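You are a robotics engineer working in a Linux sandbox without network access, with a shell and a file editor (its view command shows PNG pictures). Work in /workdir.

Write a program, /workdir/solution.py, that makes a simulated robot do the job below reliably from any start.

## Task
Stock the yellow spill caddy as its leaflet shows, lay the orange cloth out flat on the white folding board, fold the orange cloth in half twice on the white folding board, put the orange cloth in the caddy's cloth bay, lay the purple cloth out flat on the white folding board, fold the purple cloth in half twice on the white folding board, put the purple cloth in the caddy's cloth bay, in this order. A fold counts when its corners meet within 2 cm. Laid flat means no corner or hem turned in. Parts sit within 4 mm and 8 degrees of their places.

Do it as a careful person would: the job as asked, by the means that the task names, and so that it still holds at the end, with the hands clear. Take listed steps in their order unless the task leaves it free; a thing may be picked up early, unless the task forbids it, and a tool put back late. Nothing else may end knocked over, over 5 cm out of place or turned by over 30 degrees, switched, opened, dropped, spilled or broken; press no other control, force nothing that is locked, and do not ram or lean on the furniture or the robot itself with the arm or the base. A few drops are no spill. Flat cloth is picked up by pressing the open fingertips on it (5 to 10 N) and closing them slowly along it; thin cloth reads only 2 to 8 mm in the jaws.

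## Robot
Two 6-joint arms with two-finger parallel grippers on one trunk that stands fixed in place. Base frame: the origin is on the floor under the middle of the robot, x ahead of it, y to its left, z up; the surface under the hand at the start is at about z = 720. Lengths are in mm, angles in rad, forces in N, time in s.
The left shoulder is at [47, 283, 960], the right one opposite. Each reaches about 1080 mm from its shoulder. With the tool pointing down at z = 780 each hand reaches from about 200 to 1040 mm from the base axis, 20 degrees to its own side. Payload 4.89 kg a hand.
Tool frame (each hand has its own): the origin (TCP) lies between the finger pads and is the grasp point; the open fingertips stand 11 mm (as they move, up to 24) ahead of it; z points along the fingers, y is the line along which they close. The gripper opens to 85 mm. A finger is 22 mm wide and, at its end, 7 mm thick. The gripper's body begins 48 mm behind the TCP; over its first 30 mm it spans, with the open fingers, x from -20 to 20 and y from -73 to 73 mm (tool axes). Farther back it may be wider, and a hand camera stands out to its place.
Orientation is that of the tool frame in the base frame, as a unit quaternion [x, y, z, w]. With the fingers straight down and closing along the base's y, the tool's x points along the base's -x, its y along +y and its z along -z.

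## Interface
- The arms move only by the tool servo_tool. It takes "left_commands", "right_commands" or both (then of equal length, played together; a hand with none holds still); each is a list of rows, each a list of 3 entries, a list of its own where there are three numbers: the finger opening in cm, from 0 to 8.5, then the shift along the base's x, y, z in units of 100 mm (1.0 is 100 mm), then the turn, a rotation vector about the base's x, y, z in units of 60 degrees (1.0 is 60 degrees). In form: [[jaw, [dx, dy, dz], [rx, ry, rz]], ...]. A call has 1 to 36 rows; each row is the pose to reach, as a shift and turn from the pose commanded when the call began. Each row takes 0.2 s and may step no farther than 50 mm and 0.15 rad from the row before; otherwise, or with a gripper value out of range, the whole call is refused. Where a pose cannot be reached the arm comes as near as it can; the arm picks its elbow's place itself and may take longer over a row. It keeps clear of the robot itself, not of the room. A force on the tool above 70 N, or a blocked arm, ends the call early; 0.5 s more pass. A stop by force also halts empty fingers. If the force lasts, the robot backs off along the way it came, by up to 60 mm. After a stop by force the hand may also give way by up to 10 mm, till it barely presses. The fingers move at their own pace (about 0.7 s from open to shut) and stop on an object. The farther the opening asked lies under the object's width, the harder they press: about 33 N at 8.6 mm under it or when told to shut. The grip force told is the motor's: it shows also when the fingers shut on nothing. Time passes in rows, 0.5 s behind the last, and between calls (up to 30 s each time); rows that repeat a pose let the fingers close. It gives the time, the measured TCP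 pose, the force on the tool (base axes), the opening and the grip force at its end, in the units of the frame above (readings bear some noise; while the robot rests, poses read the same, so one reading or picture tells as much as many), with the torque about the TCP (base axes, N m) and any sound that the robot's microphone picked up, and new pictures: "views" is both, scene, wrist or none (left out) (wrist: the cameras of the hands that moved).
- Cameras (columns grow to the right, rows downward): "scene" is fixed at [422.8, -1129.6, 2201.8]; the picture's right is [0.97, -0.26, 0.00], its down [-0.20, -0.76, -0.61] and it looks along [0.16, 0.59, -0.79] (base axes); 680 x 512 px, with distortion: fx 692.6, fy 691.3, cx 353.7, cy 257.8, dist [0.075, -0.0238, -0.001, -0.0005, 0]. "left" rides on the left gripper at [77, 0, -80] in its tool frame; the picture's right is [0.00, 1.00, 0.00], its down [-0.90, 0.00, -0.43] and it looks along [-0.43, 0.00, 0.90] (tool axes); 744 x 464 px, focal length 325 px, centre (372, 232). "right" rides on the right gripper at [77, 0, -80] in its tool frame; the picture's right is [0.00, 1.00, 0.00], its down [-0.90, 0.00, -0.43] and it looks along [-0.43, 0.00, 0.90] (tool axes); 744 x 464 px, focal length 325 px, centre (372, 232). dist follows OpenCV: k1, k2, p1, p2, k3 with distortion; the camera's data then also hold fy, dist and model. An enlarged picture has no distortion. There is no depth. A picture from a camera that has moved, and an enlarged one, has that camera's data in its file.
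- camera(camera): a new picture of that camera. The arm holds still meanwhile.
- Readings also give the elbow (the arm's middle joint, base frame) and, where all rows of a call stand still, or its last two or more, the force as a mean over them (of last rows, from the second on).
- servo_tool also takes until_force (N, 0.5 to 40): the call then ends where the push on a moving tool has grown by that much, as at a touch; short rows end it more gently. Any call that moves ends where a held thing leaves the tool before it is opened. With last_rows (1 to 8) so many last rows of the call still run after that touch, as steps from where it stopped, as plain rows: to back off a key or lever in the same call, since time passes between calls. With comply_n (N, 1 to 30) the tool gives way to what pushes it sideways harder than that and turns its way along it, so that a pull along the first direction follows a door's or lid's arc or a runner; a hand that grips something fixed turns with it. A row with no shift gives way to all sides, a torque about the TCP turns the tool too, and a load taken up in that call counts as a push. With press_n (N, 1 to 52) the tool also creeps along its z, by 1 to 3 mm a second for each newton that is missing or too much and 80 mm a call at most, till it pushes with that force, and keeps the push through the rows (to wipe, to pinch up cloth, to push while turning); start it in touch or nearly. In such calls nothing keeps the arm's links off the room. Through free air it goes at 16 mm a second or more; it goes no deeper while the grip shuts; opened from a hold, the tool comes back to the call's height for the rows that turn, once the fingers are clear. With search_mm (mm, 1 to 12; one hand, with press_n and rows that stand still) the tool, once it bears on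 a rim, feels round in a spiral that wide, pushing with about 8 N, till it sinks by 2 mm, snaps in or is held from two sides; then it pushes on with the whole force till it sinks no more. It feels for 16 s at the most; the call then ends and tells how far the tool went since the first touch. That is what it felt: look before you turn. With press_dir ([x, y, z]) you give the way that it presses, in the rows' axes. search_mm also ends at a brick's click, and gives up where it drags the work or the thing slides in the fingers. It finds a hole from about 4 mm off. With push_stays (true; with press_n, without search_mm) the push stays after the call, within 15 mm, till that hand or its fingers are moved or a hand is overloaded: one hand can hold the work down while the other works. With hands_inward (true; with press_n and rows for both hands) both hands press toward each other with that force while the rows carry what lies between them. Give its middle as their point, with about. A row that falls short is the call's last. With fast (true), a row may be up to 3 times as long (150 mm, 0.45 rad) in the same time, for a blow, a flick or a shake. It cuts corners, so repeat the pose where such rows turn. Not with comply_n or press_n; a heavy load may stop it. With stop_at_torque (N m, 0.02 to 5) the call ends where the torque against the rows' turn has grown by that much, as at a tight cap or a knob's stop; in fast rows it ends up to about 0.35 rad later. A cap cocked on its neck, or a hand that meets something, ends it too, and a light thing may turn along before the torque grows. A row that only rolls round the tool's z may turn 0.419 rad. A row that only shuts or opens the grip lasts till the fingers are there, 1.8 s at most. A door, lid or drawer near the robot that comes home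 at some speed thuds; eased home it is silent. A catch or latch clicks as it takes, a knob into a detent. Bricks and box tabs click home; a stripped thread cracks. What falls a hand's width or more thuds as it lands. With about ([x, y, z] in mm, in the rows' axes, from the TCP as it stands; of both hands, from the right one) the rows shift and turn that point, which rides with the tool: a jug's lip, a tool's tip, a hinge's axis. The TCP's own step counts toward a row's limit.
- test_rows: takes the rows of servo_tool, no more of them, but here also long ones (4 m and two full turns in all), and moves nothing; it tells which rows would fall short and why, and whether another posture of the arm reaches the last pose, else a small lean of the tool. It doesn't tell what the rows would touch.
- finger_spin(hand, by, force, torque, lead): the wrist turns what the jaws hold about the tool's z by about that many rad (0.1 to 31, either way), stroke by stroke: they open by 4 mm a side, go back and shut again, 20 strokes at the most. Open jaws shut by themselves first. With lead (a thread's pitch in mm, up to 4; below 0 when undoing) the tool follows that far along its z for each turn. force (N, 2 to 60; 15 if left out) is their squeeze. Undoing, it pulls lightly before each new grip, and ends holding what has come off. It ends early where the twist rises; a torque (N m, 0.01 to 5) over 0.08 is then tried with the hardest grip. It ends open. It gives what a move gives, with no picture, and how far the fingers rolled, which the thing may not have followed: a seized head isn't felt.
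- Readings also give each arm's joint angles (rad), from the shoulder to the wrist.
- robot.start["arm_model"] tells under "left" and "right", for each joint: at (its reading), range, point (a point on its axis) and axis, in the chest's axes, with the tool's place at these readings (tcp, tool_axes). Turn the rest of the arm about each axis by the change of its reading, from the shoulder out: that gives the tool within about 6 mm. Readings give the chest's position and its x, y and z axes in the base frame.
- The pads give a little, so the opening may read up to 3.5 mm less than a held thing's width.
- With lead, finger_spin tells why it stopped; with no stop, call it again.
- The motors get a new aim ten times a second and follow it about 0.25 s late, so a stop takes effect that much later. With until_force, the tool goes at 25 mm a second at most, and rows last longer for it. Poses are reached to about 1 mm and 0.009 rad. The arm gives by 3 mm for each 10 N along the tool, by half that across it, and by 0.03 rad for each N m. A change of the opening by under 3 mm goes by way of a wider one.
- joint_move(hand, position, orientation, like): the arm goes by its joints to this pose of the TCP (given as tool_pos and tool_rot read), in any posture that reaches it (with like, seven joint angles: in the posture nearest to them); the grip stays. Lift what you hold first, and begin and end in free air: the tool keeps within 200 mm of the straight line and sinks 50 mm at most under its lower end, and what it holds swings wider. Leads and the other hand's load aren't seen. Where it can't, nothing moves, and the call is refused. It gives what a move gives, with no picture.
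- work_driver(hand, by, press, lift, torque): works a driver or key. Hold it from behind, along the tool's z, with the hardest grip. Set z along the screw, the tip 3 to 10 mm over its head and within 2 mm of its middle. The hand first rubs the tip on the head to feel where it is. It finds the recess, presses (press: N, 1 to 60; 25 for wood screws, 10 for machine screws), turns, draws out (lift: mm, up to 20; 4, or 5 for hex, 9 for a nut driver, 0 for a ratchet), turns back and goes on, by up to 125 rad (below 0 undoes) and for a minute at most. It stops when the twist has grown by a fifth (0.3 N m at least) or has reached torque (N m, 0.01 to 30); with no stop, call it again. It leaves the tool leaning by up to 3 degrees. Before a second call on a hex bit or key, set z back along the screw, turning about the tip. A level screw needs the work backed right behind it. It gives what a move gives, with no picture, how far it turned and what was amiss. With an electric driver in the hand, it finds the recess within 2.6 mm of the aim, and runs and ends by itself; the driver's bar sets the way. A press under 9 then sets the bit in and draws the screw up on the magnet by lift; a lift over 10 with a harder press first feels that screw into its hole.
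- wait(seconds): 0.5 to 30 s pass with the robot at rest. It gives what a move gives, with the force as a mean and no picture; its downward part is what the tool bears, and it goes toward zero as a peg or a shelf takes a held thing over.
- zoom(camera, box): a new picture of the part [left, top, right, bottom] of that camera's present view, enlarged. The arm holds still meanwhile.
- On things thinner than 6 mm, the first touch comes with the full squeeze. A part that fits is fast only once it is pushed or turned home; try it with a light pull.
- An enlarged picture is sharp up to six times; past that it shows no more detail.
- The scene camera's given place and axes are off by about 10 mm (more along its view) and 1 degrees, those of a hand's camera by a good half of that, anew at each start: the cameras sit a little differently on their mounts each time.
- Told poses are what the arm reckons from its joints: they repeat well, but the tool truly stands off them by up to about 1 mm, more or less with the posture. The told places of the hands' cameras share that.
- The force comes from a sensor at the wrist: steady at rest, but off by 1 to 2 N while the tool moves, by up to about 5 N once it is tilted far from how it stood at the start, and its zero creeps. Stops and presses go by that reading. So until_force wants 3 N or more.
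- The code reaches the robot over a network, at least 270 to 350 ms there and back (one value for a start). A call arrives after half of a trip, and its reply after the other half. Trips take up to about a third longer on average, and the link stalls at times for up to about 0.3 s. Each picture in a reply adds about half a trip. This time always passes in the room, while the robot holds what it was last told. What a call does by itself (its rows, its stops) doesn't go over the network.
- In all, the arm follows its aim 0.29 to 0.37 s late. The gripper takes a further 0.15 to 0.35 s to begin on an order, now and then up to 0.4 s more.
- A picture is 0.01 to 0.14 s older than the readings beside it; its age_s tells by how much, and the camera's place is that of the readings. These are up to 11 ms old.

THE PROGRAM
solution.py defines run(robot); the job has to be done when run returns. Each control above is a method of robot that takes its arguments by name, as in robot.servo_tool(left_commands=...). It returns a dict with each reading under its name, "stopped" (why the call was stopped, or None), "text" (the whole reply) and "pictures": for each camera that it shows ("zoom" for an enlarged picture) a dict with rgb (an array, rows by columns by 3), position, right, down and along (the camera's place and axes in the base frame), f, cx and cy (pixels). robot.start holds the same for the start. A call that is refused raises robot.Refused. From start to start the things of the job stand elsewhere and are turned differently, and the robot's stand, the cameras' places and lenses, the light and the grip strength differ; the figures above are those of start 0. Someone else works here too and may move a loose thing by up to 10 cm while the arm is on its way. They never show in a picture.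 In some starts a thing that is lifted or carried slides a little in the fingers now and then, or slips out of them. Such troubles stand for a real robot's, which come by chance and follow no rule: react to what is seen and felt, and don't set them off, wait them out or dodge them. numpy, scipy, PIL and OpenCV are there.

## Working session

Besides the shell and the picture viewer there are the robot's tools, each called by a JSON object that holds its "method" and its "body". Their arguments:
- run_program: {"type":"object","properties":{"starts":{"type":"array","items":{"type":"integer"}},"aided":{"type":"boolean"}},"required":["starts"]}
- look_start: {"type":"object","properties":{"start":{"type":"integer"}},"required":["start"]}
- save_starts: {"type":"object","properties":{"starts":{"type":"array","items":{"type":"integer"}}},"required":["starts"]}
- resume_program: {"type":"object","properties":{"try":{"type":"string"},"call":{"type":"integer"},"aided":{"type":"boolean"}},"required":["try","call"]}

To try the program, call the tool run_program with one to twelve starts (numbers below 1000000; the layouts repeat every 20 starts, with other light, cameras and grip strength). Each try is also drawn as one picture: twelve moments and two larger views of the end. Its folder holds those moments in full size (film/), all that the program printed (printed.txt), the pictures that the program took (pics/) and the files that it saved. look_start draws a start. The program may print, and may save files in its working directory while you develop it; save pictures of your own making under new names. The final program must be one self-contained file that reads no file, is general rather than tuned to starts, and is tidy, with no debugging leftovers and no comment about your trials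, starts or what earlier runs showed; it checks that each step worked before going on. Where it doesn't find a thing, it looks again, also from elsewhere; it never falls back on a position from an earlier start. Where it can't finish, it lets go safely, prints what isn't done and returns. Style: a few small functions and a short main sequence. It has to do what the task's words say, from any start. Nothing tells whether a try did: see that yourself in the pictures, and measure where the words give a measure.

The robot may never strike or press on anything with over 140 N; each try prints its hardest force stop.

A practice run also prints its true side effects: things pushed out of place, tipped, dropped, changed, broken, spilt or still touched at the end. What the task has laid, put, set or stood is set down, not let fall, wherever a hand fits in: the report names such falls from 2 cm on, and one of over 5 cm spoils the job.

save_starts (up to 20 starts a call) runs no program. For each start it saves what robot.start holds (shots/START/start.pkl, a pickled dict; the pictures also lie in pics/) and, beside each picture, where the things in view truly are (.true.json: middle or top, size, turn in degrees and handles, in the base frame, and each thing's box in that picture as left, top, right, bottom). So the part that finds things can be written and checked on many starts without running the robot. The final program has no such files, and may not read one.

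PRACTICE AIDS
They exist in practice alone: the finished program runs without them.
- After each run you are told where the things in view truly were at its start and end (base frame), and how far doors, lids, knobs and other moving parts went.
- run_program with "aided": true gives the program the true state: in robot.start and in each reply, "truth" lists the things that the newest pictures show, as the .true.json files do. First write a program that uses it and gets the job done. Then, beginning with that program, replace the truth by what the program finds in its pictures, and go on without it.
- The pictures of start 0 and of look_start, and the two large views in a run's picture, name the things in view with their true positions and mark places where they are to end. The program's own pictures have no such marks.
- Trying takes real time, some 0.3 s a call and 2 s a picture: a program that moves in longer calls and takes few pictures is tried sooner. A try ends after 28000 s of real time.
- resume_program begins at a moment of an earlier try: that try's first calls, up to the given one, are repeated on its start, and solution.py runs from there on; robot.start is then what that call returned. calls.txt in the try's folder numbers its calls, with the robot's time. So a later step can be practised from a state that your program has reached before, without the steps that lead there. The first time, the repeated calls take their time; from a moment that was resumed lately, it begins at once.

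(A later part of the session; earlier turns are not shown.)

{"method": "run_program", "body": {"starts": [21,22,23,24,25,26,27,28,29,30,31,32], "aided": true}}

```text
start 21: the program ran to its end; ended at 1169 s after 520 calls; force stops 0; side effects: none; picture: runs/053_start21/film.png
truly, at the start (base frame, mm): spill caddy middle [842.0, -416.0, 735.0], turned -93.0 degrees; granule shaker middle [929.0, -235.0, 772.0], turned -104.0 degrees; degreaser bottle middle [765.0, -204.0, 767.0], turned -98.0 degrees; glove tube middle [621.0, -204.0, 762.0], turned -89.0 degrees; waste bag tube middle [819.0, -241.0, 762.0], turned -72.0 degrees; test strip tube middle [871.0, -215.0, 755.0], turned -110.0 degrees; bag tie tube middle [671.0, -207.0, 757.0], turned -89.0 degrees; orange cloth middle [704.0, 321.0, 736.0], its own corners [[745.0, 402.0, 721.0], [621.0, 398.0, 721.0], [648.0, 230.0, 724.0], [787.0, 245.0, 747.0]], 34% lying open; white folding board top [785.0, 30.0, 723.0], turned -90.0 degrees; caddy's cloth bay top [844.0, -385.0, 724.0], turned -93.0 degrees; purple cloth middle [919.0, 318.0, 733.0], its own corners [[958.0, 425.0, 732.0], [866.0, 414.0, 721.0], [864.0, 229.0, 721.0], [1009.0, 255.0, 721.0]], 34% lying open
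truly, at the end (base frame, mm): spill caddy middle [842.0, -416.0, 735.0], turned -93.0 degrees; granule shaker middle [969.0, -510.0, 776.0], turned -91.0 degrees; degreaser bottle middle [901.0, -506.0, 771.0], turned -94.0 degrees; glove tube middle [842.0, -503.0, 766.0], turned -95.0 degrees; waste bag tube middle [787.0, -502.0, 766.0], turned -96.0 degrees; test strip tube middle [741.0, -499.0, 759.0], turned -93.0 degrees; bag tie tube middle [697.0, -497.0, 761.0], turned -94.0 degrees; orange cloth middle [753.0, 38.0, 728.0], its own corners [[622.0, 180.0, 729.0], [873.0, 141.0, 767.0], [881.0, -99.0, 724.0], [611.0, -77.0, 726.0]], 86% lying open; white folding board top [785.0, 30.0, 723.0], turned -90.0 degrees; caddy's cloth bay top [844.0, -385.0, 724.0], turned -93.0 degrees; purple cloth middle [919.0, 318.0, 733.0], its own corners [[958.0, 425.0, 732.0], [866.0, 414.0, 721.0], [864.0, 229.0, 721.0], [1009.0, 255.0, 721.0]], 34% lying open
TROUBLE orange cloth a corner of the orange cloth is not where it should be 715.7
TROUBLE orange cloth a corner of the orange cloth is not where it should be 738.0
TROUBLE orange cloth a corner of the orange cloth is not where it should be 1116.7
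TROUBLE orange cloth a corner of the orange cloth is not where it should be 1138.1
TROUBLE orange cloth a corner of the orange cloth is not where it should be 1159.4
Not done: time cap

start 22: the program ran to its end; ended at 891 s after 434 calls; force stops 0; side effects: none; picture: runs/053_start22/film.png
truly, at the start (base frame, mm): spill caddy middle [829.0, -390.0, 735.0], turned -83.0 degrees; granule shaker middle [948.0, -196.0, 772.0], turned -84.0 degrees; degreaser bottle middle [755.0, -203.0, 767.0], turned -77.0 degrees; glove tube middle [627.0, -210.0, 762.0], turned -108.0 degrees; waste bag tube middle [891.0, -209.0, 762.0], turned -98.0 degrees; test strip tube middle [846.0, -195.0, 755.0], turned -91.0 degrees; bag tie tube middle [691.0, -184.0, 757.0], turned -79.0 degrees; orange cloth middle [704.0, 321.0, 736.0], its own corners [[745.0, 402.0, 721.0], [621.0, 398.0, 721.0], [648.0, 230.0, 724.0], [787.0, 245.0, 747.0]], 34% lying open; white folding board top [785.0, 30.0, 723.0], turned -90.0 degrees; caddy's cloth bay top [825.0, -359.0, 724.0], turned -83.0 degrees; purple cloth middle [919.0, 318.0, 733.0], its own corners [[958.0, 425.0, 732.0], [866.0, 414.0, 721.0], [864.0, 229.0, 721.0], [1009.0, 255.0, 721.0]], 34% lying open
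truly, at the end (base frame, mm): spill caddy middle [829.0, -390.0, 735.0], turned -83.0 degrees; granule shaker middle [970.0, -462.0, 776.0], turned -86.0 degrees; degreaser bottle middle [904.0, -470.0, 771.0], turned -86.0 degrees; glove tube middle [843.0, -477.0, 766.0], turned -84.0 degrees; waste bag tube middle [790.0, -484.0, 766.0], turned -85.0 degrees; test strip tube middle [742.0, -489.0, 759.0], turned -84.0 degrees; bag tie tube middle [700.0, -495.0, 761.0], turned -85.0 degrees; orange cloth middle [742.0, 29.0, 725.0], its own corners [[877.0, 183.0, 727.0], [602.0, 149.0, 724.0], [613.0, -115.0, 732.0], [806.0, -45.0, 724.0]], 96% lying open; white folding board top [785.0, 30.0, 723.0], turned -90.0 degrees; caddy's cloth bay top [825.0, -359.0, 724.0], turned -83.0 degrees; purple cloth middle [919.0, 318.0, 733.0], its own corners [[958.0, 425.0, 732.0], [866.0, 414.0, 721.0], [864.0, 229.0, 721.0], [1009.0, 255.0, 721.0]], 34% lying open
TROUBLE orange cloth a corner of the orange cloth is not where it should be 561.8
TROUBLE orange cloth a corner of the orange cloth is not where it should be 583.2
TROUBLE orange cloth a corner of the orange cloth is not where it should be 604.5
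TROUBLE orange cloth a corner of the orange cloth is not where it should be 625.7
TROUBLE orange cloth a corner of the orange cloth is not where it should be 647.1
TROUBLE orange cloth a corner of the orange cloth is not where it should be 668.4
TROUBLE orange cloth a corner of the orange cloth is not where it should be 689.6
TROUBLE orange cloth a corner of the orange cloth is not where it should be 711.0
TROUBLE orange cloth a corner of the orange cloth is not where it should be 732.2
TROUBLE orange cloth a corner of the orange cloth is not where it should be 753.6
TROUBLE orange cloth a corner of the orange cloth is not where it should be 775.2
TROUBLE orange cloth a corner of the orange cloth is not where it should be 796.5
TROUBLE orange cloth a corner of the orange cloth is not where it should be 817.7
TROUBLE orange cloth a corner of the orange cloth is not where it should be 838.9
TROUBLE orange cloth a corner of the orange cloth is not where it should be 860.2
TROUBLE orange cloth a corner of the orange cloth is not where it should be 881.6
Not done: the orange cloth is not folded in the bay

start 23: the program ran to its end; ended at 1190 s after 517 calls; force stops 0; side effects: none; picture: runs/053_start23/film.png
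truly, at the start (base frame, mm): spill caddy middle [847.0, -418.0, 735.0], turned -78.0 degrees; granule shaker middle [937.0, -202.0, 772.0], turned -77.0 degrees; degreaser bottle middle [743.0, -217.0, 767.0], turned -93.0 degrees; glove tube middle [614.0, -215.0, 762.0], turned -91.0 degrees; waste bag tube middle [873.0, -223.0, 762.0], turned -99.0 degrees; test strip tube middle [790.0, -214.0, 755.0], turned -90.0 degrees; bag tie tube middle [661.0, -197.0, 757.0], turned -96.0 degrees; orange cloth middle [704.0, 321.0, 736.0], its own corners [[745.0, 402.0, 721.0], [621.0, 398.0, 721.0], [648.0, 230.0, 724.0], [787.0, 245.0, 747.0]], 34% lying open; white folding board top [785.0, 30.0, 723.0], turned -90.0 degrees; caddy's cloth bay top [840.0, -387.0, 724.0], turned -78.0 degrees; purple cloth middle [919.0, 318.0, 733.0], its own corners [[958.0, 425.0, 732.0], [866.0, 414.0, 721.0], [864.0, 229.0, 721.0], [1009.0, 255.0, 721.0]], 34% lying open
truly, at the end (base frame, mm): spill caddy middle [847.0, -418.0, 735.0], turned -78.0 degrees; granule shaker middle [993.0, -478.0, 776.0], turned -81.0 degrees; degreaser bottle middle [928.0, -491.0, 771.0], turned -78.0 degrees; glove tube middle [868.0, -503.0, 766.0], turned -77.0 degrees; waste bag tube middle [816.0, -514.0, 766.0], turned -77.0 degrees; test strip tube middle [769.0, -524.0, 759.0], turned -78.0 degrees; bag tie tube middle [727.0, -533.0, 761.0], turned -78.0 degrees; orange cloth middle [747.0, 38.0, 726.0], its own corners [[611.0, -108.0, 724.0], [824.0, -94.0, 726.0], [883.0, 170.0, 733.0], [613.0, 170.0, 724.0]], 89% lying open; white folding board top [785.0, 30.0, 723.0], turned -90.0 degrees; caddy's cloth bay top [840.0, -387.0, 724.0], turned -78.0 degrees; purple cloth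 middle [919.0, 318.0, 733.0], its own corners [[958.0, 425.0, 732.0], [866.0, 414.0, 721.0], [864.0, 229.0, 721.0], [1009.0, 255.0, 721.0]], 34% lying open
TROUBLE orange cloth a corner of the orange cloth is not where it should be 445.7
TROUBLE orange cloth the cloth is not in the fingers 714.4
TROUBLE orange cloth the cloth is not in the fingers 749.4
TROUBLE orange cloth a move was stopped (stopped in row 9 (left hand): the held thing left the tool; the commanded pose is now the measured one) 782.1
Not done: time cap

start 24: the program ran to its end; ended at 779 s after 352 calls; force stops 0; side effects: none; picture: runs/053_start24/film.png
truly, at the start (base frame, mm): spill caddy middle [891.0, -396.0, 735.0], turned -88.0 degrees; granule shaker middle [985.0, -197.0, 772.0], turned -106.0 degrees; degreaser bottle middle [763.0, -212.0, 767.0], turned -121.0 degrees; glove tube middle [670.0, -272.0, 762.0], turned -103.0 degrees; waste bag tube middle [910.0, -229.0, 762.0], turned -82.0 degrees; test strip tube middle [853.0, -223.0, 755.0], turned -81.0 degrees; bag tie tube middle [653.0, -219.0, 757.0], turned -106.0 degrees; orange cloth middle [704.0, 321.0, 736.0], its own corners [[745.0, 402.0, 721.0], [621.0, 398.0, 721.0], [648.0, 230.0, 724.0], [787.0, 245.0, 747.0]], 34% lying open; white folding board top [785.0, 30.0, 723.0], turned -90.0 degrees; caddy's cloth bay top [890.0, -365.0, 724.0], turned -88.0 degrees; purple cloth middle [919.0, 318.0, 733.0], its own corners [[958.0, 425.0, 732.0], [866.0, 414.0, 721.0], [864.0, 229.0, 721.0], [1009.0, 255.0, 721.0]], 34% lying open; lab towel middle [150.0, -918.0, 903.0], its own corners [[-17.0, -804.0, 901.0], [-15.0, -809.0, 903.0], [-9.0, -808.0, 904.0], [-4.0, -808.0, 906.0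]], 27% lying open
truly, at the end (base frame, mm): spill caddy middle [891.0, -396.0, 735.0], turned -88.0 degrees; granule shaker middle [1025.0, -479.0, 776.0], turned -92.0 degrees; degreaser bottle middle [957.0, -482.0, 771.0], turned -89.0 degrees; glove tube middle [897.0, -483.0, 766.0], turned -90.0 degrees; waste bag tube middle [871.0, -221.0, 733.0], turned -78.0 degrees; test strip tube middle [836.0, -179.0, 732.0], turned -168.0 degrees; bag tie tube middle [653.0, -219.0, 757.0], turned -106.0 degrees; orange cloth middle [704.0, 321.0, 736.0], its own corners [[745.0, 402.0, 721.0], [621.0, 398.0, 721.0], [648.0, 230.0, 724.0], [787.0, 245.0, 747.0]], 34% lying open; white folding board top [785.0, 30.0, 723.0], turned -90.0 degrees; caddy's cloth bay top [890.0, -365.0, 724.0], turned -88.0 degrees; purple cloth middle [919.0, 318.0, 733.0], its own corners [[958.0, 425.0, 732.0], [866.0, 414.0, 721.0], [864.0, 229.0, 721.0], [1009.0, 255.0, 721.0]], 34% lying open
TROUBLE glove tube a move was stopped (stopped in row 13 (right hand): the held thing left the tool; the commanded pose is now the measured one) [ 823.5 -389.2  910.6] 278.9
TROUBLE waste bag tube the fingers met something at the waste bag tube [ 837.4 -228.   762.2] 470.7
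TROUBLE waste bag tube the fingers met something at the waste bag tube [ 837.9 -227.9  762.2] 508.9
TROUBLE waste bag tube the fingers met something at the waste bag tube [ 837.5 -227.3  761.9] 547.1
TROUBLE waste bag tube the fingers met something at the waste bag tube [ 837.3 -227.2  761.9] 585.5
TROUBLE waste bag tube the fingers met something at the waste bag tube [ 837.5 -227.6  762.1] 622.6
TROUBLE waste bag tube the fingers met something at the waste bag tube [ 837.2 -227.7  761.7] 659.7
TROUBLE waste bag tube the fingers met something at the waste bag tube [ 837.2 -226.8  762.5] 695.9
TROUBLE waste bag tube the fingers met something at the waste bag tube [ 837.  -227.5  762.1] 733.1
TROUBLE waste bag tube the fingers met something at the waste bag tube [ 838.  -227.   762.3] 768.8
Not done: the waste bag tube is not in its hole

start 25: the program ran to its end; ended at 925 s after 445 calls; force stops 0; side effects: none; picture: runs/053_start25/film.png
truly, at the start (base frame, mm): spill caddy middle [812.0, -410.0, 735.0], turned -91.0 degrees; granule shaker middle [924.0, -221.0, 772.0], turned -94.0 degrees; degreaser bottle middle [754.0, -234.0, 767.0], turned -101.0 degrees; glove tube middle [640.0, -244.0, 762.0], turned -89.0 degrees; waste bag tube middle [833.0, -256.0, 762.0], turned -100.0 degrees; test strip tube middle [811.0, -185.0, 755.0], turned -77.0 degrees; bag tie tube middle [703.0, -243.0, 757.0], turned -96.0 degrees; orange cloth middle [704.0, 321.0, 736.0], its own corners [[745.0, 402.0, 721.0], [621.0, 398.0, 721.0], [648.0, 230.0, 724.0], [787.0, 245.0, 747.0]], 34% lying open; white folding board top [785.0, 30.0, 723.0], turned -90.0 degrees; caddy's cloth bay top [813.0, -379.0, 724.0], turned -91.0 degrees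; purple cloth middle [919.0, 318.0, 733.0], its own corners [[958.0, 425.0, 732.0], [866.0, 414.0, 721.0], [864.0, 229.0, 721.0], [1009.0, 255.0, 721.0]], 34% lying open
truly, at the end (base frame, mm): spill caddy middle [812.0, -410.0, 735.0], turned -91.0 degrees; granule shaker middle [941.0, -501.0, 776.0], turned -92.0 degrees; degreaser bottle middle [875.0, -500.0, 771.0], turned -91.0 degrees; glove tube middle [815.0, -499.0, 766.0], turned -93.0 degrees; waste bag tube middle [762.0, -497.0, 766.0], turned -90.0 degrees; test strip tube middle [713.0, -498.0, 759.0], turned -93.0 degrees; bag tie tube middle [669.0, -496.0, 761.0], turned -90.0 degrees; orange cloth middle [600.0, 47.0, 724.0], its own corners [[569.0, 138.0, 703.0], [577.0, 133.0, 713.0], [614.0, 133.0, 724.0], [601.0, 141.0, 726.0]], 23% lying open; white folding board top [785.0, 30.0, 723.0], turned -90.0 degrees; caddy's cloth bay top [813.0, -379.0, 724.0], turned -91.0 degrees; purple cloth middle [919.0, 318.0, 733.0], its own corners [[958.0, 425.0, 732.0], [866.0, 414.0, 721.0], [864.0, 229.0, 721.0], [1009.0, 255.0, 721.0]], 34% lying open
TROUBLE orange cloth a move was stopped (stopped in row 2 (right hand): the held thing left the tool; the commanded pose is now the measured one) 456.4
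TROUBLE orange cloth a move was stopped (stopped in row 2 (left hand): the held thing left the tool; the commanded pose is now the measured one) 579.0
TROUBLE orange cloth a corner of the orange cloth is not where it should be 763.0
TROUBLE orange cloth a corner of the orange cloth is not where it should be 780.1
TROUBLE orange cloth a corner of the orange cloth is not where it should be 797.4
TROUBLE orange cloth a corner of the orange cloth is not where it should be 814.6
TROUBLE orange cloth a corner of the orange cloth is not where it should be 831.7
TROUBLE orange cloth a corner of the orange cloth is not where it should be 848.9
TROUBLE orange cloth a corner of the orange cloth is not where it should be 866.0
TROUBLE orange cloth a corner of the orange cloth is not where it should be 883.1
TROUBLE orange cloth a corner of the orange cloth is not where it should be 900.4
TROUBLE orange cloth a corner of the orange cloth is not where it should be 917.5
Not done: the orange cloth is not folded in the bay

start 26: the program ran to its end; ended at 816 s after 409 calls; force stops 0; side effects: none; picture: runs/053_start26/film.png
truly, at the start (base frame, mm): spill caddy middle [855.0, -402.0, 735.0], turned -98.0 degrees; granule shaker middle [958.0, -213.0, 772.0], turned -74.0 degrees; degreaser bottle middle [762.0, -207.0, 767.0], turned -107.0 degrees; glove tube middle [650.0, -187.0, 762.0], turned -90.0 degrees; waste bag tube middle [876.0, -213.0, 762.0], turned -100.0 degrees; test strip tube middle [829.0, -184.0, 755.0], turned -91.0 degrees; bag tie tube middle [695.0, -186.0, 757.0], turned -88.0 degrees; orange cloth middle [704.0, 321.0, 736.0], its own corners [[745.0, 402.0, 721.0], [621.0, 398.0, 721.0], [648.0, 230.0, 724.0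], [787.0, 245.0, 747.0]], 34% lying open; white folding board top [785.0, 30.0, 723.0], turned -90.0 degrees; caddy's cloth bay top [859.0, -371.0, 724.0], turned -98.0 degrees; purple cloth middle [919.0, 318.0, 733.0], its own corners [[958.0, 425.0, 732.0], [866.0, 414.0, 721.0], [864.0, 229.0, 721.0], [1009.0, 255.0, 721.0]], 34% lying open; lab towel middle [150.0, -918.0, 903.0], its own corners [[-17.0, -804.0, 901.0], [-15.0, -809.0, 903.0], [-9.0, -808.0, 904.0], [-4.0, -808.0, 906.0]], 27% lying open
truly, at the end (base frame, mm): spill caddy middle [855.0, -402.0, 735.0], turned -98.0 degrees; granule shaker middle [971.0, -508.0, 776.0], turned -100.0 degrees; degreaser bottle middle [906.0, -498.0, 771.0], turned -98.0 degrees; glove tube middle [846.0, -490.0, 766.0], turned -98.0 degrees; waste bag tube middle [793.0, -482.0, 766.0], turned -97.0 degrees; test strip tube middle [745.0, -475.0, 759.0], turned -97.0 degrees; bag tie tube middle [702.0, -469.0, 761.0], turned -99.0 degrees; orange cloth middle [710.0, 16.0, 729.0], its own corners [[882.0, 109.0, 724.0], [609.0, 172.0, 724.0], [614.0, -105.0, 731.0], [753.0, -80.0, 724.0]], 78% lying open; white folding board top [785.0, 30.0, 723.0], turned -90.0 degrees; caddy's cloth bay top [859.0, -371.0, 724.0], turned -98.0 degrees; purple cloth middle [917.0, 316.0, 733.0], its own corners [[958.0, 425.0, 731.0], [866.0, 414.0, 721.0], [878.0, 211.0, 721.0], [1011.0, 257.0, 721.0]], 37% lying open
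TROUBLE orange cloth a corner of the orange cloth is not where it should be 388.9
TROUBLE orange cloth a corner of the orange cloth is not where it should be 457.3
TROUBLE orange cloth a corner of the orange cloth is not where it should be 478.9
TROUBLE orange cloth a corner of the orange cloth is not where it should be 500.7
TROUBLE orange cloth a corner of the orange cloth is not where it should be 522.5
TROUBLE orange cloth a corner of the orange cloth is not where it should be 544.4
TROUBLE orange cloth a corner of the orange cloth is not where it should be 566.1
TROUBLE orange cloth a corner of the orange cloth is not where it should be 587.9
TROUBLE orange cloth a corner of the orange cloth is not where it should be 610.0
TROUBLE orange cloth a corner of the orange cloth is not where it should be 631.8
TROUBLE orange cloth a corner of the orange cloth is not where it should be 653.5
TROUBLE orange cloth a corner of the orange cloth is not where it should be 675.5
TROUBLE orange cloth a corner of the orange cloth is not where it should be 697.3
TROUBLE orange cloth a corner of the orange cloth is not where it should be 719.1
TROUBLE orange cloth a corner of the orange cloth is not where it should be 741.0
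TROUBLE orange cloth a corner of the orange cloth is not where it should be 762.7
TROUBLE orange cloth a corner of the orange cloth is not where it should be 784.2
TROUBLE orange cloth a corner of the orange cloth is not where it should be 805.9
Not done: the orange cloth is not folded in the bay

start 27: the program ran to its end; ended at 875 s after 413 calls; force stops 0; side effects: none; picture: runs/053_start27/film.png
truly, at the start (base frame, mm): spill caddy middle [845.0, -418.0, 735.0], turned -113.0 degrees; granule shaker middle [984.0, -198.0, 772.0], turned -77.0 degrees; degreaser bottle middle [756.0, -195.0, 767.0], turned -85.0 degrees; glove tube middle [652.0, -196.0, 762.0], turned -92.0 degrees; waste bag tube middle [876.0, -207.0, 762.0], turned -92.0 degrees; test strip tube middle [829.0, -188.0, 755.0], turned -73.0 degrees; bag tie tube middle [704.0, -217.0, 757.0], turned -93.0 degrees; orange cloth middle [704.0, 321.0, 736.0], its own corners [[745.0, 402.0, 721.0], [621.0, 398.0, 721.0], [648.0, 230.0, 724.0], [787.0, 245.0, 747.0]], 34% lying open; white folding board top [785.0, 30.0, 723.0], turned -90.0 degrees; caddy's cloth bay top [857.0, -390.0, 724.0], turned -113.0 degrees; purple cloth middle [919.0, 318.0, 733.0], its own corners [[958.0, 425.0, 732.0], [866.0, 414.0, 721.0], [864.0, 229.0, 721.0], [1009.0, 255.0, 721.0]], 34% lying open
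truly, at the end (base frame, mm): spill caddy middle [845.0, -418.0, 735.0], turned -113.0 degrees; granule shaker middle [932.0, -550.0, 776.0], turned -116.0 degrees; degreaser bottle middle [871.0, -524.0, 771.0], turned -113.0 degrees; glove tube middle [815.0, -500.0, 766.0], turned -115.0 degrees; waste bag tube middle [765.0, -478.0, 766.0], turned -114.0 degrees; test strip tube middle [721.0, -460.0, 759.0], turned -115.0 degrees; bag tie tube middle [681.0, -444.0, 761.0], turned -115.0 degrees; orange cloth middle [749.0, 27.0, 725.0], its own corners [[609.0, 167.0, 738.0], [882.0, 172.0, 724.0], [885.0, -107.0, 724.0], [637.0, -104.0, 728.0]], 99% lying open; white folding board top [785.0, 30.0, 723.0], turned -90.0 degrees; caddy's cloth bay top [857.0, -390.0, 724.0], turned -113.0 degrees; purple cloth middle [919.0, 318.0, 733.0], its own corners [[958.0, 425.0, 732.0], [866.0, 414.0, 721.0], [864.0, 229.0, 721.0], [1009.0, 255.0, 721.0]], 34% lying open
TROUBLE orange cloth a corner of the orange cloth is not where it should be 399.6
TROUBLE orange cloth a corner of the orange cloth is not where it should be 469.4
TROUBLE orange cloth a corner of the orange cloth is not where it should be 490.1
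TROUBLE orange cloth a corner of the orange cloth is not where it should be 510.6
TROUBLE orange cloth a corner of the orange cloth is not where it should be 531.2
TROUBLE orange cloth a corner of the orange cloth is not where it should be 551.7
TROUBLE orange cloth a corner of the orange cloth is not where it should be 572.3
TROUBLE orange cloth a corner of the orange cloth is not where it should be 592.9
TROUBLE orange cloth a corner of the orange cloth is not where it should be 613.7
TROUBLE orange cloth a corner of the orange cloth is not where it should be 634.6
TROUBLE orange cloth a corner of the orange cloth is not where it should be 655.2
TROUBLE orange cloth a corner of the orange cloth is not where it should be 676.0
TROUBLE orange cloth a corner of the orange cloth is not where it should be 696.5
TROUBLE orange cloth a corner of the orange cloth is not where it should be 717.2
TROUBLE orange cloth a corner of the orange cloth is not where it should be 737.9
TROUBLE orange cloth a corner of the orange cloth is not where it should be 758.4
Not done: the orange cloth is not folded in the bay

start 28: the program ran to its end; ended at 1178 s after 537 calls; force stops 0; side effects: none; picture: runs/053_start28/film.png
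truly, at the start (base frame, mm): spill caddy middle [853.0, -386.0, 735.0], turned -93.0 degrees; granule shaker middle [954.0, -205.0, 772.0], turned -81.0 degrees; degreaser bottle middle [766.0, -205.0, 767.0], turned -100.0 degrees; glove tube middle [623.0, -229.0, 762.0], turned -89.0 degrees; waste bag tube middle [878.0, -184.0, 762.0], turned -85.0 degrees; test strip tube middle [815.0, -217.0, 755.0], turned -87.0 degrees; bag tie tube middle [675.0, -219.0, 757.0], turned -90.0 degrees; orange cloth middle [704.0, 321.0, 736.0], its own corners [[745.0, 402.0, 721.0], [621.0, 398.0, 721.0], [648.0, 230.0, 724.0], [787.0, 245.0, 747.0]], 34% lying open; white folding board top [785.0, 30.0, 723.0], turned -90.0 degrees; caddy's cloth bay top [854.0, -355.0, 724.0], turned -93.0 degrees; purple cloth middle [919.0, 318.0, 733.0], its own corners [[958.0, 425.0, 732.0], [866.0, 414.0, 721.0], [864.0, 229.0, 721.0], [1009.0, 255.0, 721.0]], 34% lying open
truly, at the end (base frame, mm): spill caddy middle [853.0, -386.0, 735.0], turned -93.0 degrees; granule shaker middle [979.0, -481.0, 776.0], turned -95.0 degrees; degreaser bottle middle [912.0, -477.0, 771.0], turned -93.0 degrees; glove tube middle [851.0, -473.0, 766.0], turned -95.0 degrees; waste bag tube middle [798.0, -470.0, 766.0], turned -94.0 degrees; test strip tube middle [749.0, -468.0, 759.0], turned -92.0 degrees; bag tie tube middle [707.0, -465.0, 761.0], turned -94.0 degrees; orange cloth middle [849.0, 43.0, 731.0], its own corners [[937.0, 134.0, 728.0], [695.0, 99.0, 755.0], [930.0, 133.0, 724.0], [919.0, -105.0, 741.0]], 42% lying open; white folding board top [785.0, 30.0, 723.0], turned -90.0 degrees; caddy's cloth bay top [854.0, -355.0, 724.0], turned -93.0 degrees; purple cloth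 middle [919.0, 318.0, 733.0], its own corners [[958.0, 425.0, 732.0], [866.0, 414.0, 721.0], [864.0, 229.0, 721.0], [1009.0, 255.0, 721.0]], 34% lying open
Not done: time cap

start 29: the program ran to its end; ended at 775 s after 370 calls; force stops 0; side effects: none; picture: runs/053_start29/film.png
truly, at the start (base frame, mm): spill caddy middle [809.0, -415.0, 735.0], turned -98.0 degrees; granule shaker middle [948.0, -226.0, 772.0], turned -99.0 degrees; degreaser bottle middle [760.0, -209.0, 767.0], turned -101.0 degrees; glove tube middle [648.0, -213.0, 762.0], turned -81.0 degrees; waste bag tube middle [872.0, -222.0, 762.0], turned -100.0 degrees; test strip tube middle [828.0, -187.0, 755.0], turned -86.0 degrees; bag tie tube middle [698.0, -224.0, 757.0], turned -79.0 degrees; orange cloth middle [704.0, 322.0, 736.0], its own corners [[745.0, 402.0, 721.0], [621.0, 399.0, 721.0], [648.0, 231.0, 724.0], [787.0, 245.0, 747.0]], 34% lying open; white folding board top [785.0, 30.0, 723.0], turned -90.0 degrees; caddy's cloth bay top [814.0, -384.0, 724.0], turned -98.0 degrees; purple cloth middle [918.0, 319.0, 733.0], its own corners [[958.0, 426.0, 732.0], [865.0, 414.0, 721.0], [864.0, 229.0, 721.0], [1009.0, 256.0, 721.0]], 34% lying open
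truly, at the end (base frame, mm): spill caddy middle [809.0, -415.0, 735.0], turned -98.0 degrees; granule shaker middle [926.0, -522.0, 776.0], turned -98.0 degrees; degreaser bottle middle [861.0, -512.0, 771.0], turned -98.0 degrees; glove tube middle [799.0, -503.0, 766.0], turned -100.0 degrees; waste bag tube middle [747.0, -495.0, 766.0], turned -98.0 degrees; test strip tube middle [699.0, -487.0, 759.0], turned -97.0 degrees; bag tie tube middle [656.0, -480.0, 761.0], turned -99.0 degrees; orange cloth middle [702.0, 11.0, 729.0], its own corners [[884.0, 73.0, 724.0], [622.0, 168.0, 724.0], [601.0, -101.0, 737.0], [713.0, -77.0, 724.0]], 66% lying open; white folding board top [785.0, 30.0, 723.0], turned -90.0 degrees; caddy's cloth bay top [814.0, -384.0, 724.0], turned -98.0 degrees; purple cloth middle [918.0, 319.0, 733.0], its own corners [[958.0, 426.0, 732.0], [865.0, 414.0, 721.0], [864.0, 229.0, 721.0], [1009.0, 256.0, 721.0]], 34% lying open
TROUBLE orange cloth a corner of the orange cloth is not where it should be 363.8
TROUBLE orange cloth a corner of the orange cloth is not where it should be 385.1
TROUBLE orange cloth a corner of the orange cloth is not where it should be 406.3
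TROUBLE orange cloth a corner of the orange cloth is not where it should be 427.3
TROUBLE orange cloth a corner of the orange cloth is not where it should be 448.4
TROUBLE orange cloth a corner of the orange cloth is not where it should be 469.4
TROUBLE orange cloth a corner of the orange cloth is not where it should be 490.8
TROUBLE orange cloth a corner of the orange cloth is not where it should be 512.1
TROUBLE orange cloth a corner of the orange cloth is not where it should be 533.1
TROUBLE orange cloth a corner of the orange cloth is not where it should be 554.2
TROUBLE orange cloth a corner of the orange cloth is not where it should be 575.2
TROUBLE orange cloth a corner of the orange cloth is not where it should be 596.2
TROUBLE orange cloth a corner of the orange cloth is not where it should be 617.3
TROUBLE orange cloth a corner of the orange cloth is not where it should be 638.7
TROUBLE orange cloth a corner of the orange cloth is not where it should be 659.8
TROUBLE orange cloth a corner of the orange cloth is not where it should be 681.1
TROUBLE orange cloth a corner of the orange cloth is not where it should be 702.4
TROUBLE orange cloth a corner of the orange cloth is not where it should be 723.5
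TROUBLE orange cloth a corner of the orange cloth is not where it should be 744.6
TROUBLE orange cloth a corner of the orange cloth is not where it should be 765.6
Not done: the orange cloth is not folded in the bay

start 30: the program crashed; ended at 1051 s after 486 calls; force stops 0; side effects: none; picture: runs/053_start30/film.png
truly, at the start (base frame, mm): spill caddy middle [861.0, -396.0, 735.0], turned -87.0 degrees; granule shaker middle [977.0, -211.0, 772.0], turned -96.0 degrees; degreaser bottle middle [745.0, -197.0, 767.0], turned -67.0 degrees; glove tube middle [629.0, -261.0, 762.0], turned -107.0 degrees; waste bag tube middle [864.0, -202.0, 762.0], turned -95.0 degrees; test strip tube middle [803.0, -193.0, 755.0], turned -88.0 degrees; bag tie tube middle [691.0, -214.0, 757.0], turned -85.0 degrees; orange cloth middle [704.0, 321.0, 736.0], its own corners [[745.0, 402.0, 721.0], [621.0, 398.0, 721.0], [648.0, 230.0, 724.0], [787.0, 245.0, 747.0]], 34% lying open; white folding board top [785.0, 30.0, 723.0], turned -90.0 degrees; caddy's cloth bay top [860.0, -365.0, 724.0], turned -87.0 degrees; purple cloth middle [919.0, 318.0, 733.0], its own corners [[958.0, 425.0, 732.0], [866.0, 414.0, 721.0], [864.0, 229.0, 721.0], [1009.0, 255.0, 721.0]], 34% lying open
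truly, at the end (base frame, mm): spill caddy middle [861.0, -396.0, 735.0], turned -87.0 degrees; granule shaker middle [997.0, -476.0, 776.0], turned -87.0 degrees; degreaser bottle middle [931.0, -479.0, 771.0], turned -86.0 degrees; glove tube middle [871.0, -483.0, 766.0], turned -81.0 degrees; waste bag tube middle [817.0, -486.0, 766.0], turned -86.0 degrees; test strip tube middle [768.0, -489.0, 759.0], turned -81.0 degrees; bag tie tube middle [725.0, -492.0, 761.0], turned -86.0 degrees; orange cloth middle [637.0, 51.0, 729.0], its own corners [[663.0, 154.0, 724.0], [684.0, 123.0, 727.0], [701.0, 117.0, 724.0], [669.0, 136.0, 729.0]], 28% lying open; white folding board top [785.0, 30.0, 723.0], turned -90.0 degrees; caddy's cloth bay top [860.0, -365.0, 724.0], turned -87.0 degrees; purple cloth middle [919.0, 318.0, 733.0], its own corners [[958.0, 425.0, 732.0], [866.0, 414.0, 721.0], [864.0, 229.0, 721.0], [1009.0, 255.0, 721.0]], 34% lying open
TROUBLE degreaser bottle the hole for the degreaser bottle was not found [ 884.5 -408.3  918.5] 138.9
TROUBLE degreaser bottle the hole for the degreaser bottle was not found [ 884.7 -407.6  918.4] 199.7
TROUBLE degreaser bottle the hole for the degreaser bottle was not found [ 885.5 -408.   919.1] 259.4
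TROUBLE degreaser bottle the hole for the degreaser bottle was not found [ 884.5 -408.1  918.3] 319.6
TROUBLE degreaser bottle the hole for the degreaser bottle was not found [ 884.5 -407.3  919.1] 379.9
TROUBLE degreaser bottle a move was stopped (stopped in row 9 (right hand): the held thing left the tool; the commanded pose is now the measured one) [ 819.6 -398.8  995.6] 414.6
TROUBLE orange cloth the cloth is not in the fingers 824.9
Traceback (most recent call last):
  File "solution.py", line 1352, in run
    caddy = stow_cloth(arms, cloth, board, caddy, along)
  File "solution.py", line 1296, in stow_cloth
    folds, held = 0, open_out(arms, cloth, outline, board, held)
                     ~~~~~~~~^^^^^^^^^^^^^^^^^^^^^^^^^^^^^^^^^^^
  File "solution.py", line 1136, in open_out
    fetch(arms, cloth, pair, board)
    ~~~~~^^^^^^^^^^^^^^^^^^^^^^^^^^
  File "solution.py", line 1079, in fetch
    corner = pinch_corners(arms, cloth, {'left': pair['right']})['left']
             ~~~~~~~~~~~~~^^^^^^^^^^^^^^^^^^^^^^^^^^^^^^^^^^^^^^
  File "solution.py", line 1018, in pinch_corners
    arms.go({h: [tip_pose(c.xy + ahead * toward(c.inward), z, rots[h], CORNER_JAW) for ahead, z in ((0, SAFE_Z), (25, 795))]
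                 ~~~~~~~~^^^^^^^^^^^^^^^^^^^^^^^^^^^^^^^^^^^^^^^^^^^^^^^^^^^^^^^^^
  File "solution.py", line 933, in tip_pose
    slant = np.abs(rot.as_matrix()[2])
                   ^^^^^^^^^^^^^
AttributeError: 'NoneType' object has no attribute 'as_matrix'

start 31: the program ran to its end; ended at 1162 s after 506 calls; force stops 0; side effects: none; picture: runs/053_start31/film.png
truly, at the start (base frame, mm): spill caddy middle [808.0, -377.0, 735.0], turned -94.0 degrees; granule shaker middle [938.0, -198.0, 772.0], turned -96.0 degrees; degreaser bottle middle [764.0, -209.0, 767.0], turned -94.0 degrees; glove tube middle [631.0, -205.0, 762.0], turned -85.0 degrees; waste bag tube middle [873.0, -182.0, 762.0], turned -87.0 degrees; test strip tube middle [824.0, -199.0, 755.0], turned -82.0 degrees; bag tie tube middle [713.0, -188.0, 757.0], turned -107.0 degrees; orange cloth middle [704.0, 321.0, 736.0], its own corners [[745.0, 402.0, 721.0], [621.0, 398.0, 721.0], [648.0, 230.0, 724.0], [787.0, 245.0, 747.0]], 34% lying open; white folding board top [785.0, 30.0, 723.0], turned -90.0 degrees; caddy's cloth bay top [810.0, -346.0, 724.0], turned -94.0 degrees; purple cloth middle [919.0, 318.0, 733.0], its own corners [[958.0, 425.0, 732.0], [866.0, 414.0, 721.0], [864.0, 229.0, 721.0], [1009.0, 255.0, 721.0]], 34% lying open
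truly, at the end (base frame, mm): spill caddy middle [808.0, -377.0, 735.0], turned -94.0 degrees; granule shaker middle [933.0, -473.0, 776.0], turned -94.0 degrees; degreaser bottle middle [867.0, -468.0, 771.0], turned -94.0 degrees; glove tube middle [807.0, -465.0, 766.0], turned -95.0 degrees; waste bag tube middle [753.0, -462.0, 766.0], turned -94.0 degrees; test strip tube middle [704.0, -458.0, 759.0], turned -94.0 degrees; bag tie tube middle [661.0, -456.0, 761.0], turned -93.0 degrees; orange cloth middle [752.0, 11.0, 727.0], its own corners [[604.0, 142.0, 724.0], [845.0, 130.0, 730.0], [875.0, -126.0, 734.0], [624.0, -72.0, 725.0]], 85% lying open; white folding board top [785.0, 30.0, 723.0], turned -90.0 degrees; caddy's cloth bay top [810.0, -346.0, 724.0], turned -94.0 degrees; purple cloth middle [919.0, 318.0, 733.0], its own corners [[958.0, 425.0, 732.0], [866.0, 414.0, 721.0], [864.0, 229.0, 721.0], [1009.0, 255.0, 721.0]], 34% lying open
TROUBLE orange cloth a move was stopped (stopped in row 5 (left hand): the held thing left the tool; the commanded pose is now the measured one) 625.7
TROUBLE orange cloth the cloth is not in the fingers 798.3
TROUBLE orange cloth the cloth is not in the fingers 997.2
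Not done: time cap

start 32: the program ran to its end; ended at 1073 s after 507 calls; force stops 0; side effects: none; picture: runs/053_start32/film.png
truly, at the start (base frame, mm): spill caddy middle [830.0, -419.0, 735.0], turned -97.0 degrees; granule shaker middle [927.0, -228.0, 772.0], turned -107.0 degrees; degreaser bottle middle [766.0, -196.0, 767.0], turned -77.0 degrees; glove tube middle [634.0, -189.0, 762.0], turned -87.0 degrees; waste bag tube middle [859.0, -180.0, 762.0], turned -92.0 degrees; test strip tube middle [770.0, -251.0, 755.0], turned -87.0 degrees; bag tie tube middle [664.0, -239.0, 757.0], turned -99.0 degrees; orange cloth middle [704.0, 321.0, 736.0], its own corners [[745.0, 402.0, 721.0], [621.0, 398.0, 721.0], [648.0, 230.0, 724.0], [787.0, 245.0, 747.0]], 34% lying open; white folding board top [785.0, 30.0, 723.0], turned -90.0 degrees; caddy's cloth bay top [834.0, -388.0, 724.0], turned -97.0 degrees; purple cloth middle [919.0, 318.0, 733.0], its own corners [[958.0, 425.0, 732.0], [866.0, 414.0, 721.0], [864.0, 229.0, 721.0], [1009.0, 255.0, 721.0]], 34% lying open
truly, at the end (base frame, mm): spill caddy middle [830.0, -419.0, 735.0], turned -97.0 degrees; granule shaker middle [950.0, -521.0, 776.0], turned -98.0 degrees; degreaser bottle middle [883.0, -512.0, 771.0], turned -99.0 degrees; glove tube middle [823.0, -506.0, 766.0], turned -97.0 degrees; waste bag tube middle [770.0, -500.0, 766.0], turned -98.0 degrees; test strip tube middle [722.0, -494.0, 759.0], turned -96.0 degrees; bag tie tube middle [680.0, -489.0, 761.0], turned -98.0 degrees; orange cloth middle [745.0, 28.0, 726.0], its own corners [[882.0, 177.0, 731.0], [616.0, 164.0, 724.0], [616.0, -105.0, 741.0], [836.0, -70.0, 724.0]],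 96% lying open; white folding board top [785.0, 30.0, 723.0], turned -90.0 degrees; caddy's cloth bay top [834.0, -388.0, 724.0], turned -97.0 degrees; purple cloth middle [919.0, 318.0, 733.0], its own corners [[958.0, 425.0, 732.0], [866.0, 414.0, 721.0], [864.0, 229.0, 721.0], [1009.0, 255.0, 721.0]], 34% lying open
TROUBLE orange cloth a corner of the orange cloth is not where it should be 869.4
TROUBLE orange cloth a corner of the orange cloth is not where it should be 891.0
TROUBLE orange cloth a corner of the orange cloth is not where it should be 912.5
TROUBLE orange cloth a corner of the orange cloth is not where it should be 934.1
TROUBLE orange cloth a corner of the orange cloth is not where it should be 955.8
TROUBLE orange cloth a corner of the orange cloth is not where it should be 977.6
TROUBLE orange cloth a corner of the orange cloth is not where it should be 999.1
TROUBLE orange cloth a corner of the orange cloth is not where it should be 1020.7
TROUBLE orange cloth a corner of the orange cloth is not where it should be 1042.3
TROUBLE orange cloth a corner of the orange cloth is not where it should be 1063.8
Not done: the orange cloth is not folded in the bay
```

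```bash
cd /workdir; for s in 21 22 23 25 26 27 28 29 30 31 32; do echo "--- $s $(grep -h CADDY runs/053_start$s/log.txt | sed 's/.* //')"; grep -h "^==" runs/053_start$s/log.txt | awk '{printf "%s:%s ", $3, $6; if ($3>0) {printf "["; for(i=9;i<=NF;i++) printf "%s ", $i;}}' | cut -c1-420; echo; done
```

```text
--- 21 255.2
0:0.34 0:0.62 0:0.98 1:0.52 [[ 18 20 262 274 279 291] 0:0.51 0:0.44 0:0.51 0:0.43 0:0.52 0:0.91 0:0.91 0:0.91 0:0.92 0:0.89 0:0.78 0:0.88 0:0.9 0:0.87 0:0.86 0:0.86 0:0.86 

--- 22 252.5
0:0.34 0:0.59 0:0.73 0:0.94 0:0.96 0:0.96 0:0.96 0:0.96 0:0.96 0:0.96 0:0.96 0:0.96 0:0.96 0:0.96 0:0.96 0:0.96 0:0.96 0:0.96 0:0.96 0:0.96 0:0.96 0:0.96 

--- 23 256.0
0:0.34 0:0.59 0:0.98 1:0.51 [[ 14 16 266 276 280 290] 2:0.44 [[ 14 30 202 211 231 239] 0:0.34 0:0.34 0:0.37 0:0.4 0:0.55 0:0.55 0:0.53 0:0.5 0:0.93 0:0.88 0:0.9 0:0.93 0:0.95 0:0.87 0:0.89 

--- 25 251.8
0:0.34 0:0.59 0:0.69 0:0.53 0:0.97 1:0.9 [[246 248 266 275 355 377] 0:0.94 0:0.97 1:0.88 [[243 245 271 275 354 379] 0:0.98 1:0.51 [[ 8 13 271 272 279 280] 2:0.28 [[11 14 33 41 43 49] 0:0.23 0:0.23 0:0.23 0:0.23 0:0.23 0:0.23 0:0.23 0:0.23 0:0.23 0:0.23 

--- 26 246.3
0:0.34 0:0.53 0:0.57 0:0.75 0:0.75 0:0.78 0:0.78 0:0.78 0:0.78 0:0.78 0:0.78 0:0.78 0:0.78 0:0.78 0:0.78 0:0.78 0:0.78 0:0.78 0:0.78 0:0.78 0:0.78 0:0.78 

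--- 27 241.3
0:0.34 0:0.6 0:0.98 1:0.51 [[ 12 19 269 278 281 290] 2:0.42 [[ 11 25 207 208 231 233] 0:0.47 0:0.47 0:0.47 0:0.47 0:0.47 0:0.47 0:0.47 0:0.47 0:0.47 0:0.47 0:0.47 0:0.47 0:0.47 0:0.47 0:0.47 0:0.47 0:0.55 

--- 28 253.2
0:0.34 0:0.6 0:0.46 0:0.46 0:0.45 0:0.44 0:0.44 0:0.45 0:0.4 0:0.45 0:0.47 0:0.46 0:0.45 0:0.45 0:0.48 0:0.48 0:0.47 0:0.44 

--- 29 253.9
0:0.34 0:0.52 0:0.66 0:0.66 0:0.66 0:0.66 0:0.66 0:0.66 0:0.66 0:0.66 0:0.66 0:0.66 0:0.66 0:0.66 0:0.66 0:0.66 0:0.66 0:0.66 0:0.66 0:0.66 0:0.66 0:0.66 

--- 30 711.1
0:0.34 0:0.53 0:0.71 0:0.71 0:0.47 0:0.98 1:0.53 [[ 8 13 272 272 278 278] 2:0.29 [[ 7 18 23 28 35 49] 0:0.28 

--- 31 252.7
0:0.34 0:0.57 0:0.85 0:0.99 1:0.53 [[ 23 32 260 274 282 294] 0:0.53 0:0.49 0:0.51 0:0.49 0:0.46 0:0.3 0:0.3 0:0.31 0:0.66 0:0.74 0:0.92 0:0.87 0:0.69 0:0.85 

--- 32 256.9
0:0.34 0:0.58 0:0.73 0:0.68 0:0.93 0:1.0 0:0.96 0:0.98 0:0.96 0:0.89 0:0.96 0:0.97 0:0.96 0:0.96 0:0.96 0:0.96 0:0.96 0:0.96 0:0.96 0:0.96 0:0.96 0:0.96 
```

```bash
cd /workdir && cat > tmp/zooms.py <<'E'
import sys,glob,os,cv2,numpy as np
run,n,w=sys.argv[1],int(sys.argv[2]),int(sys.argv[3]); first=int(sys.argv[4]); rows=[]
for s in sys.argv[5:]:
    fs=sorted(glob.glob(f'/workdir/runs/{run}_start{s}/pics/*zoom.png'))[first:first+n]
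    ims=[cv2.resize(cv2.imread(f),(w,w*464//744),interpolation=cv2.INTER_AREA) for f in fs]
    for im,f in zip(ims,fs): cv2.putText(im,s+':'+os.path.basename(f)[:3],(2,12),0,0.4,(0,255,255),1)
    ims+=[np.zeros((w*464//744,w,3),np.uint8)]*(n-len(ims)); rows.append(np.hstack(ims))
cv2.imwrite('/workdir/tmp/m.png',np.vstack(rows))
E
python3 tmp/zooms.py 053 6 280 0 22 26 28 29 32 25
```

```text
(no output)
```

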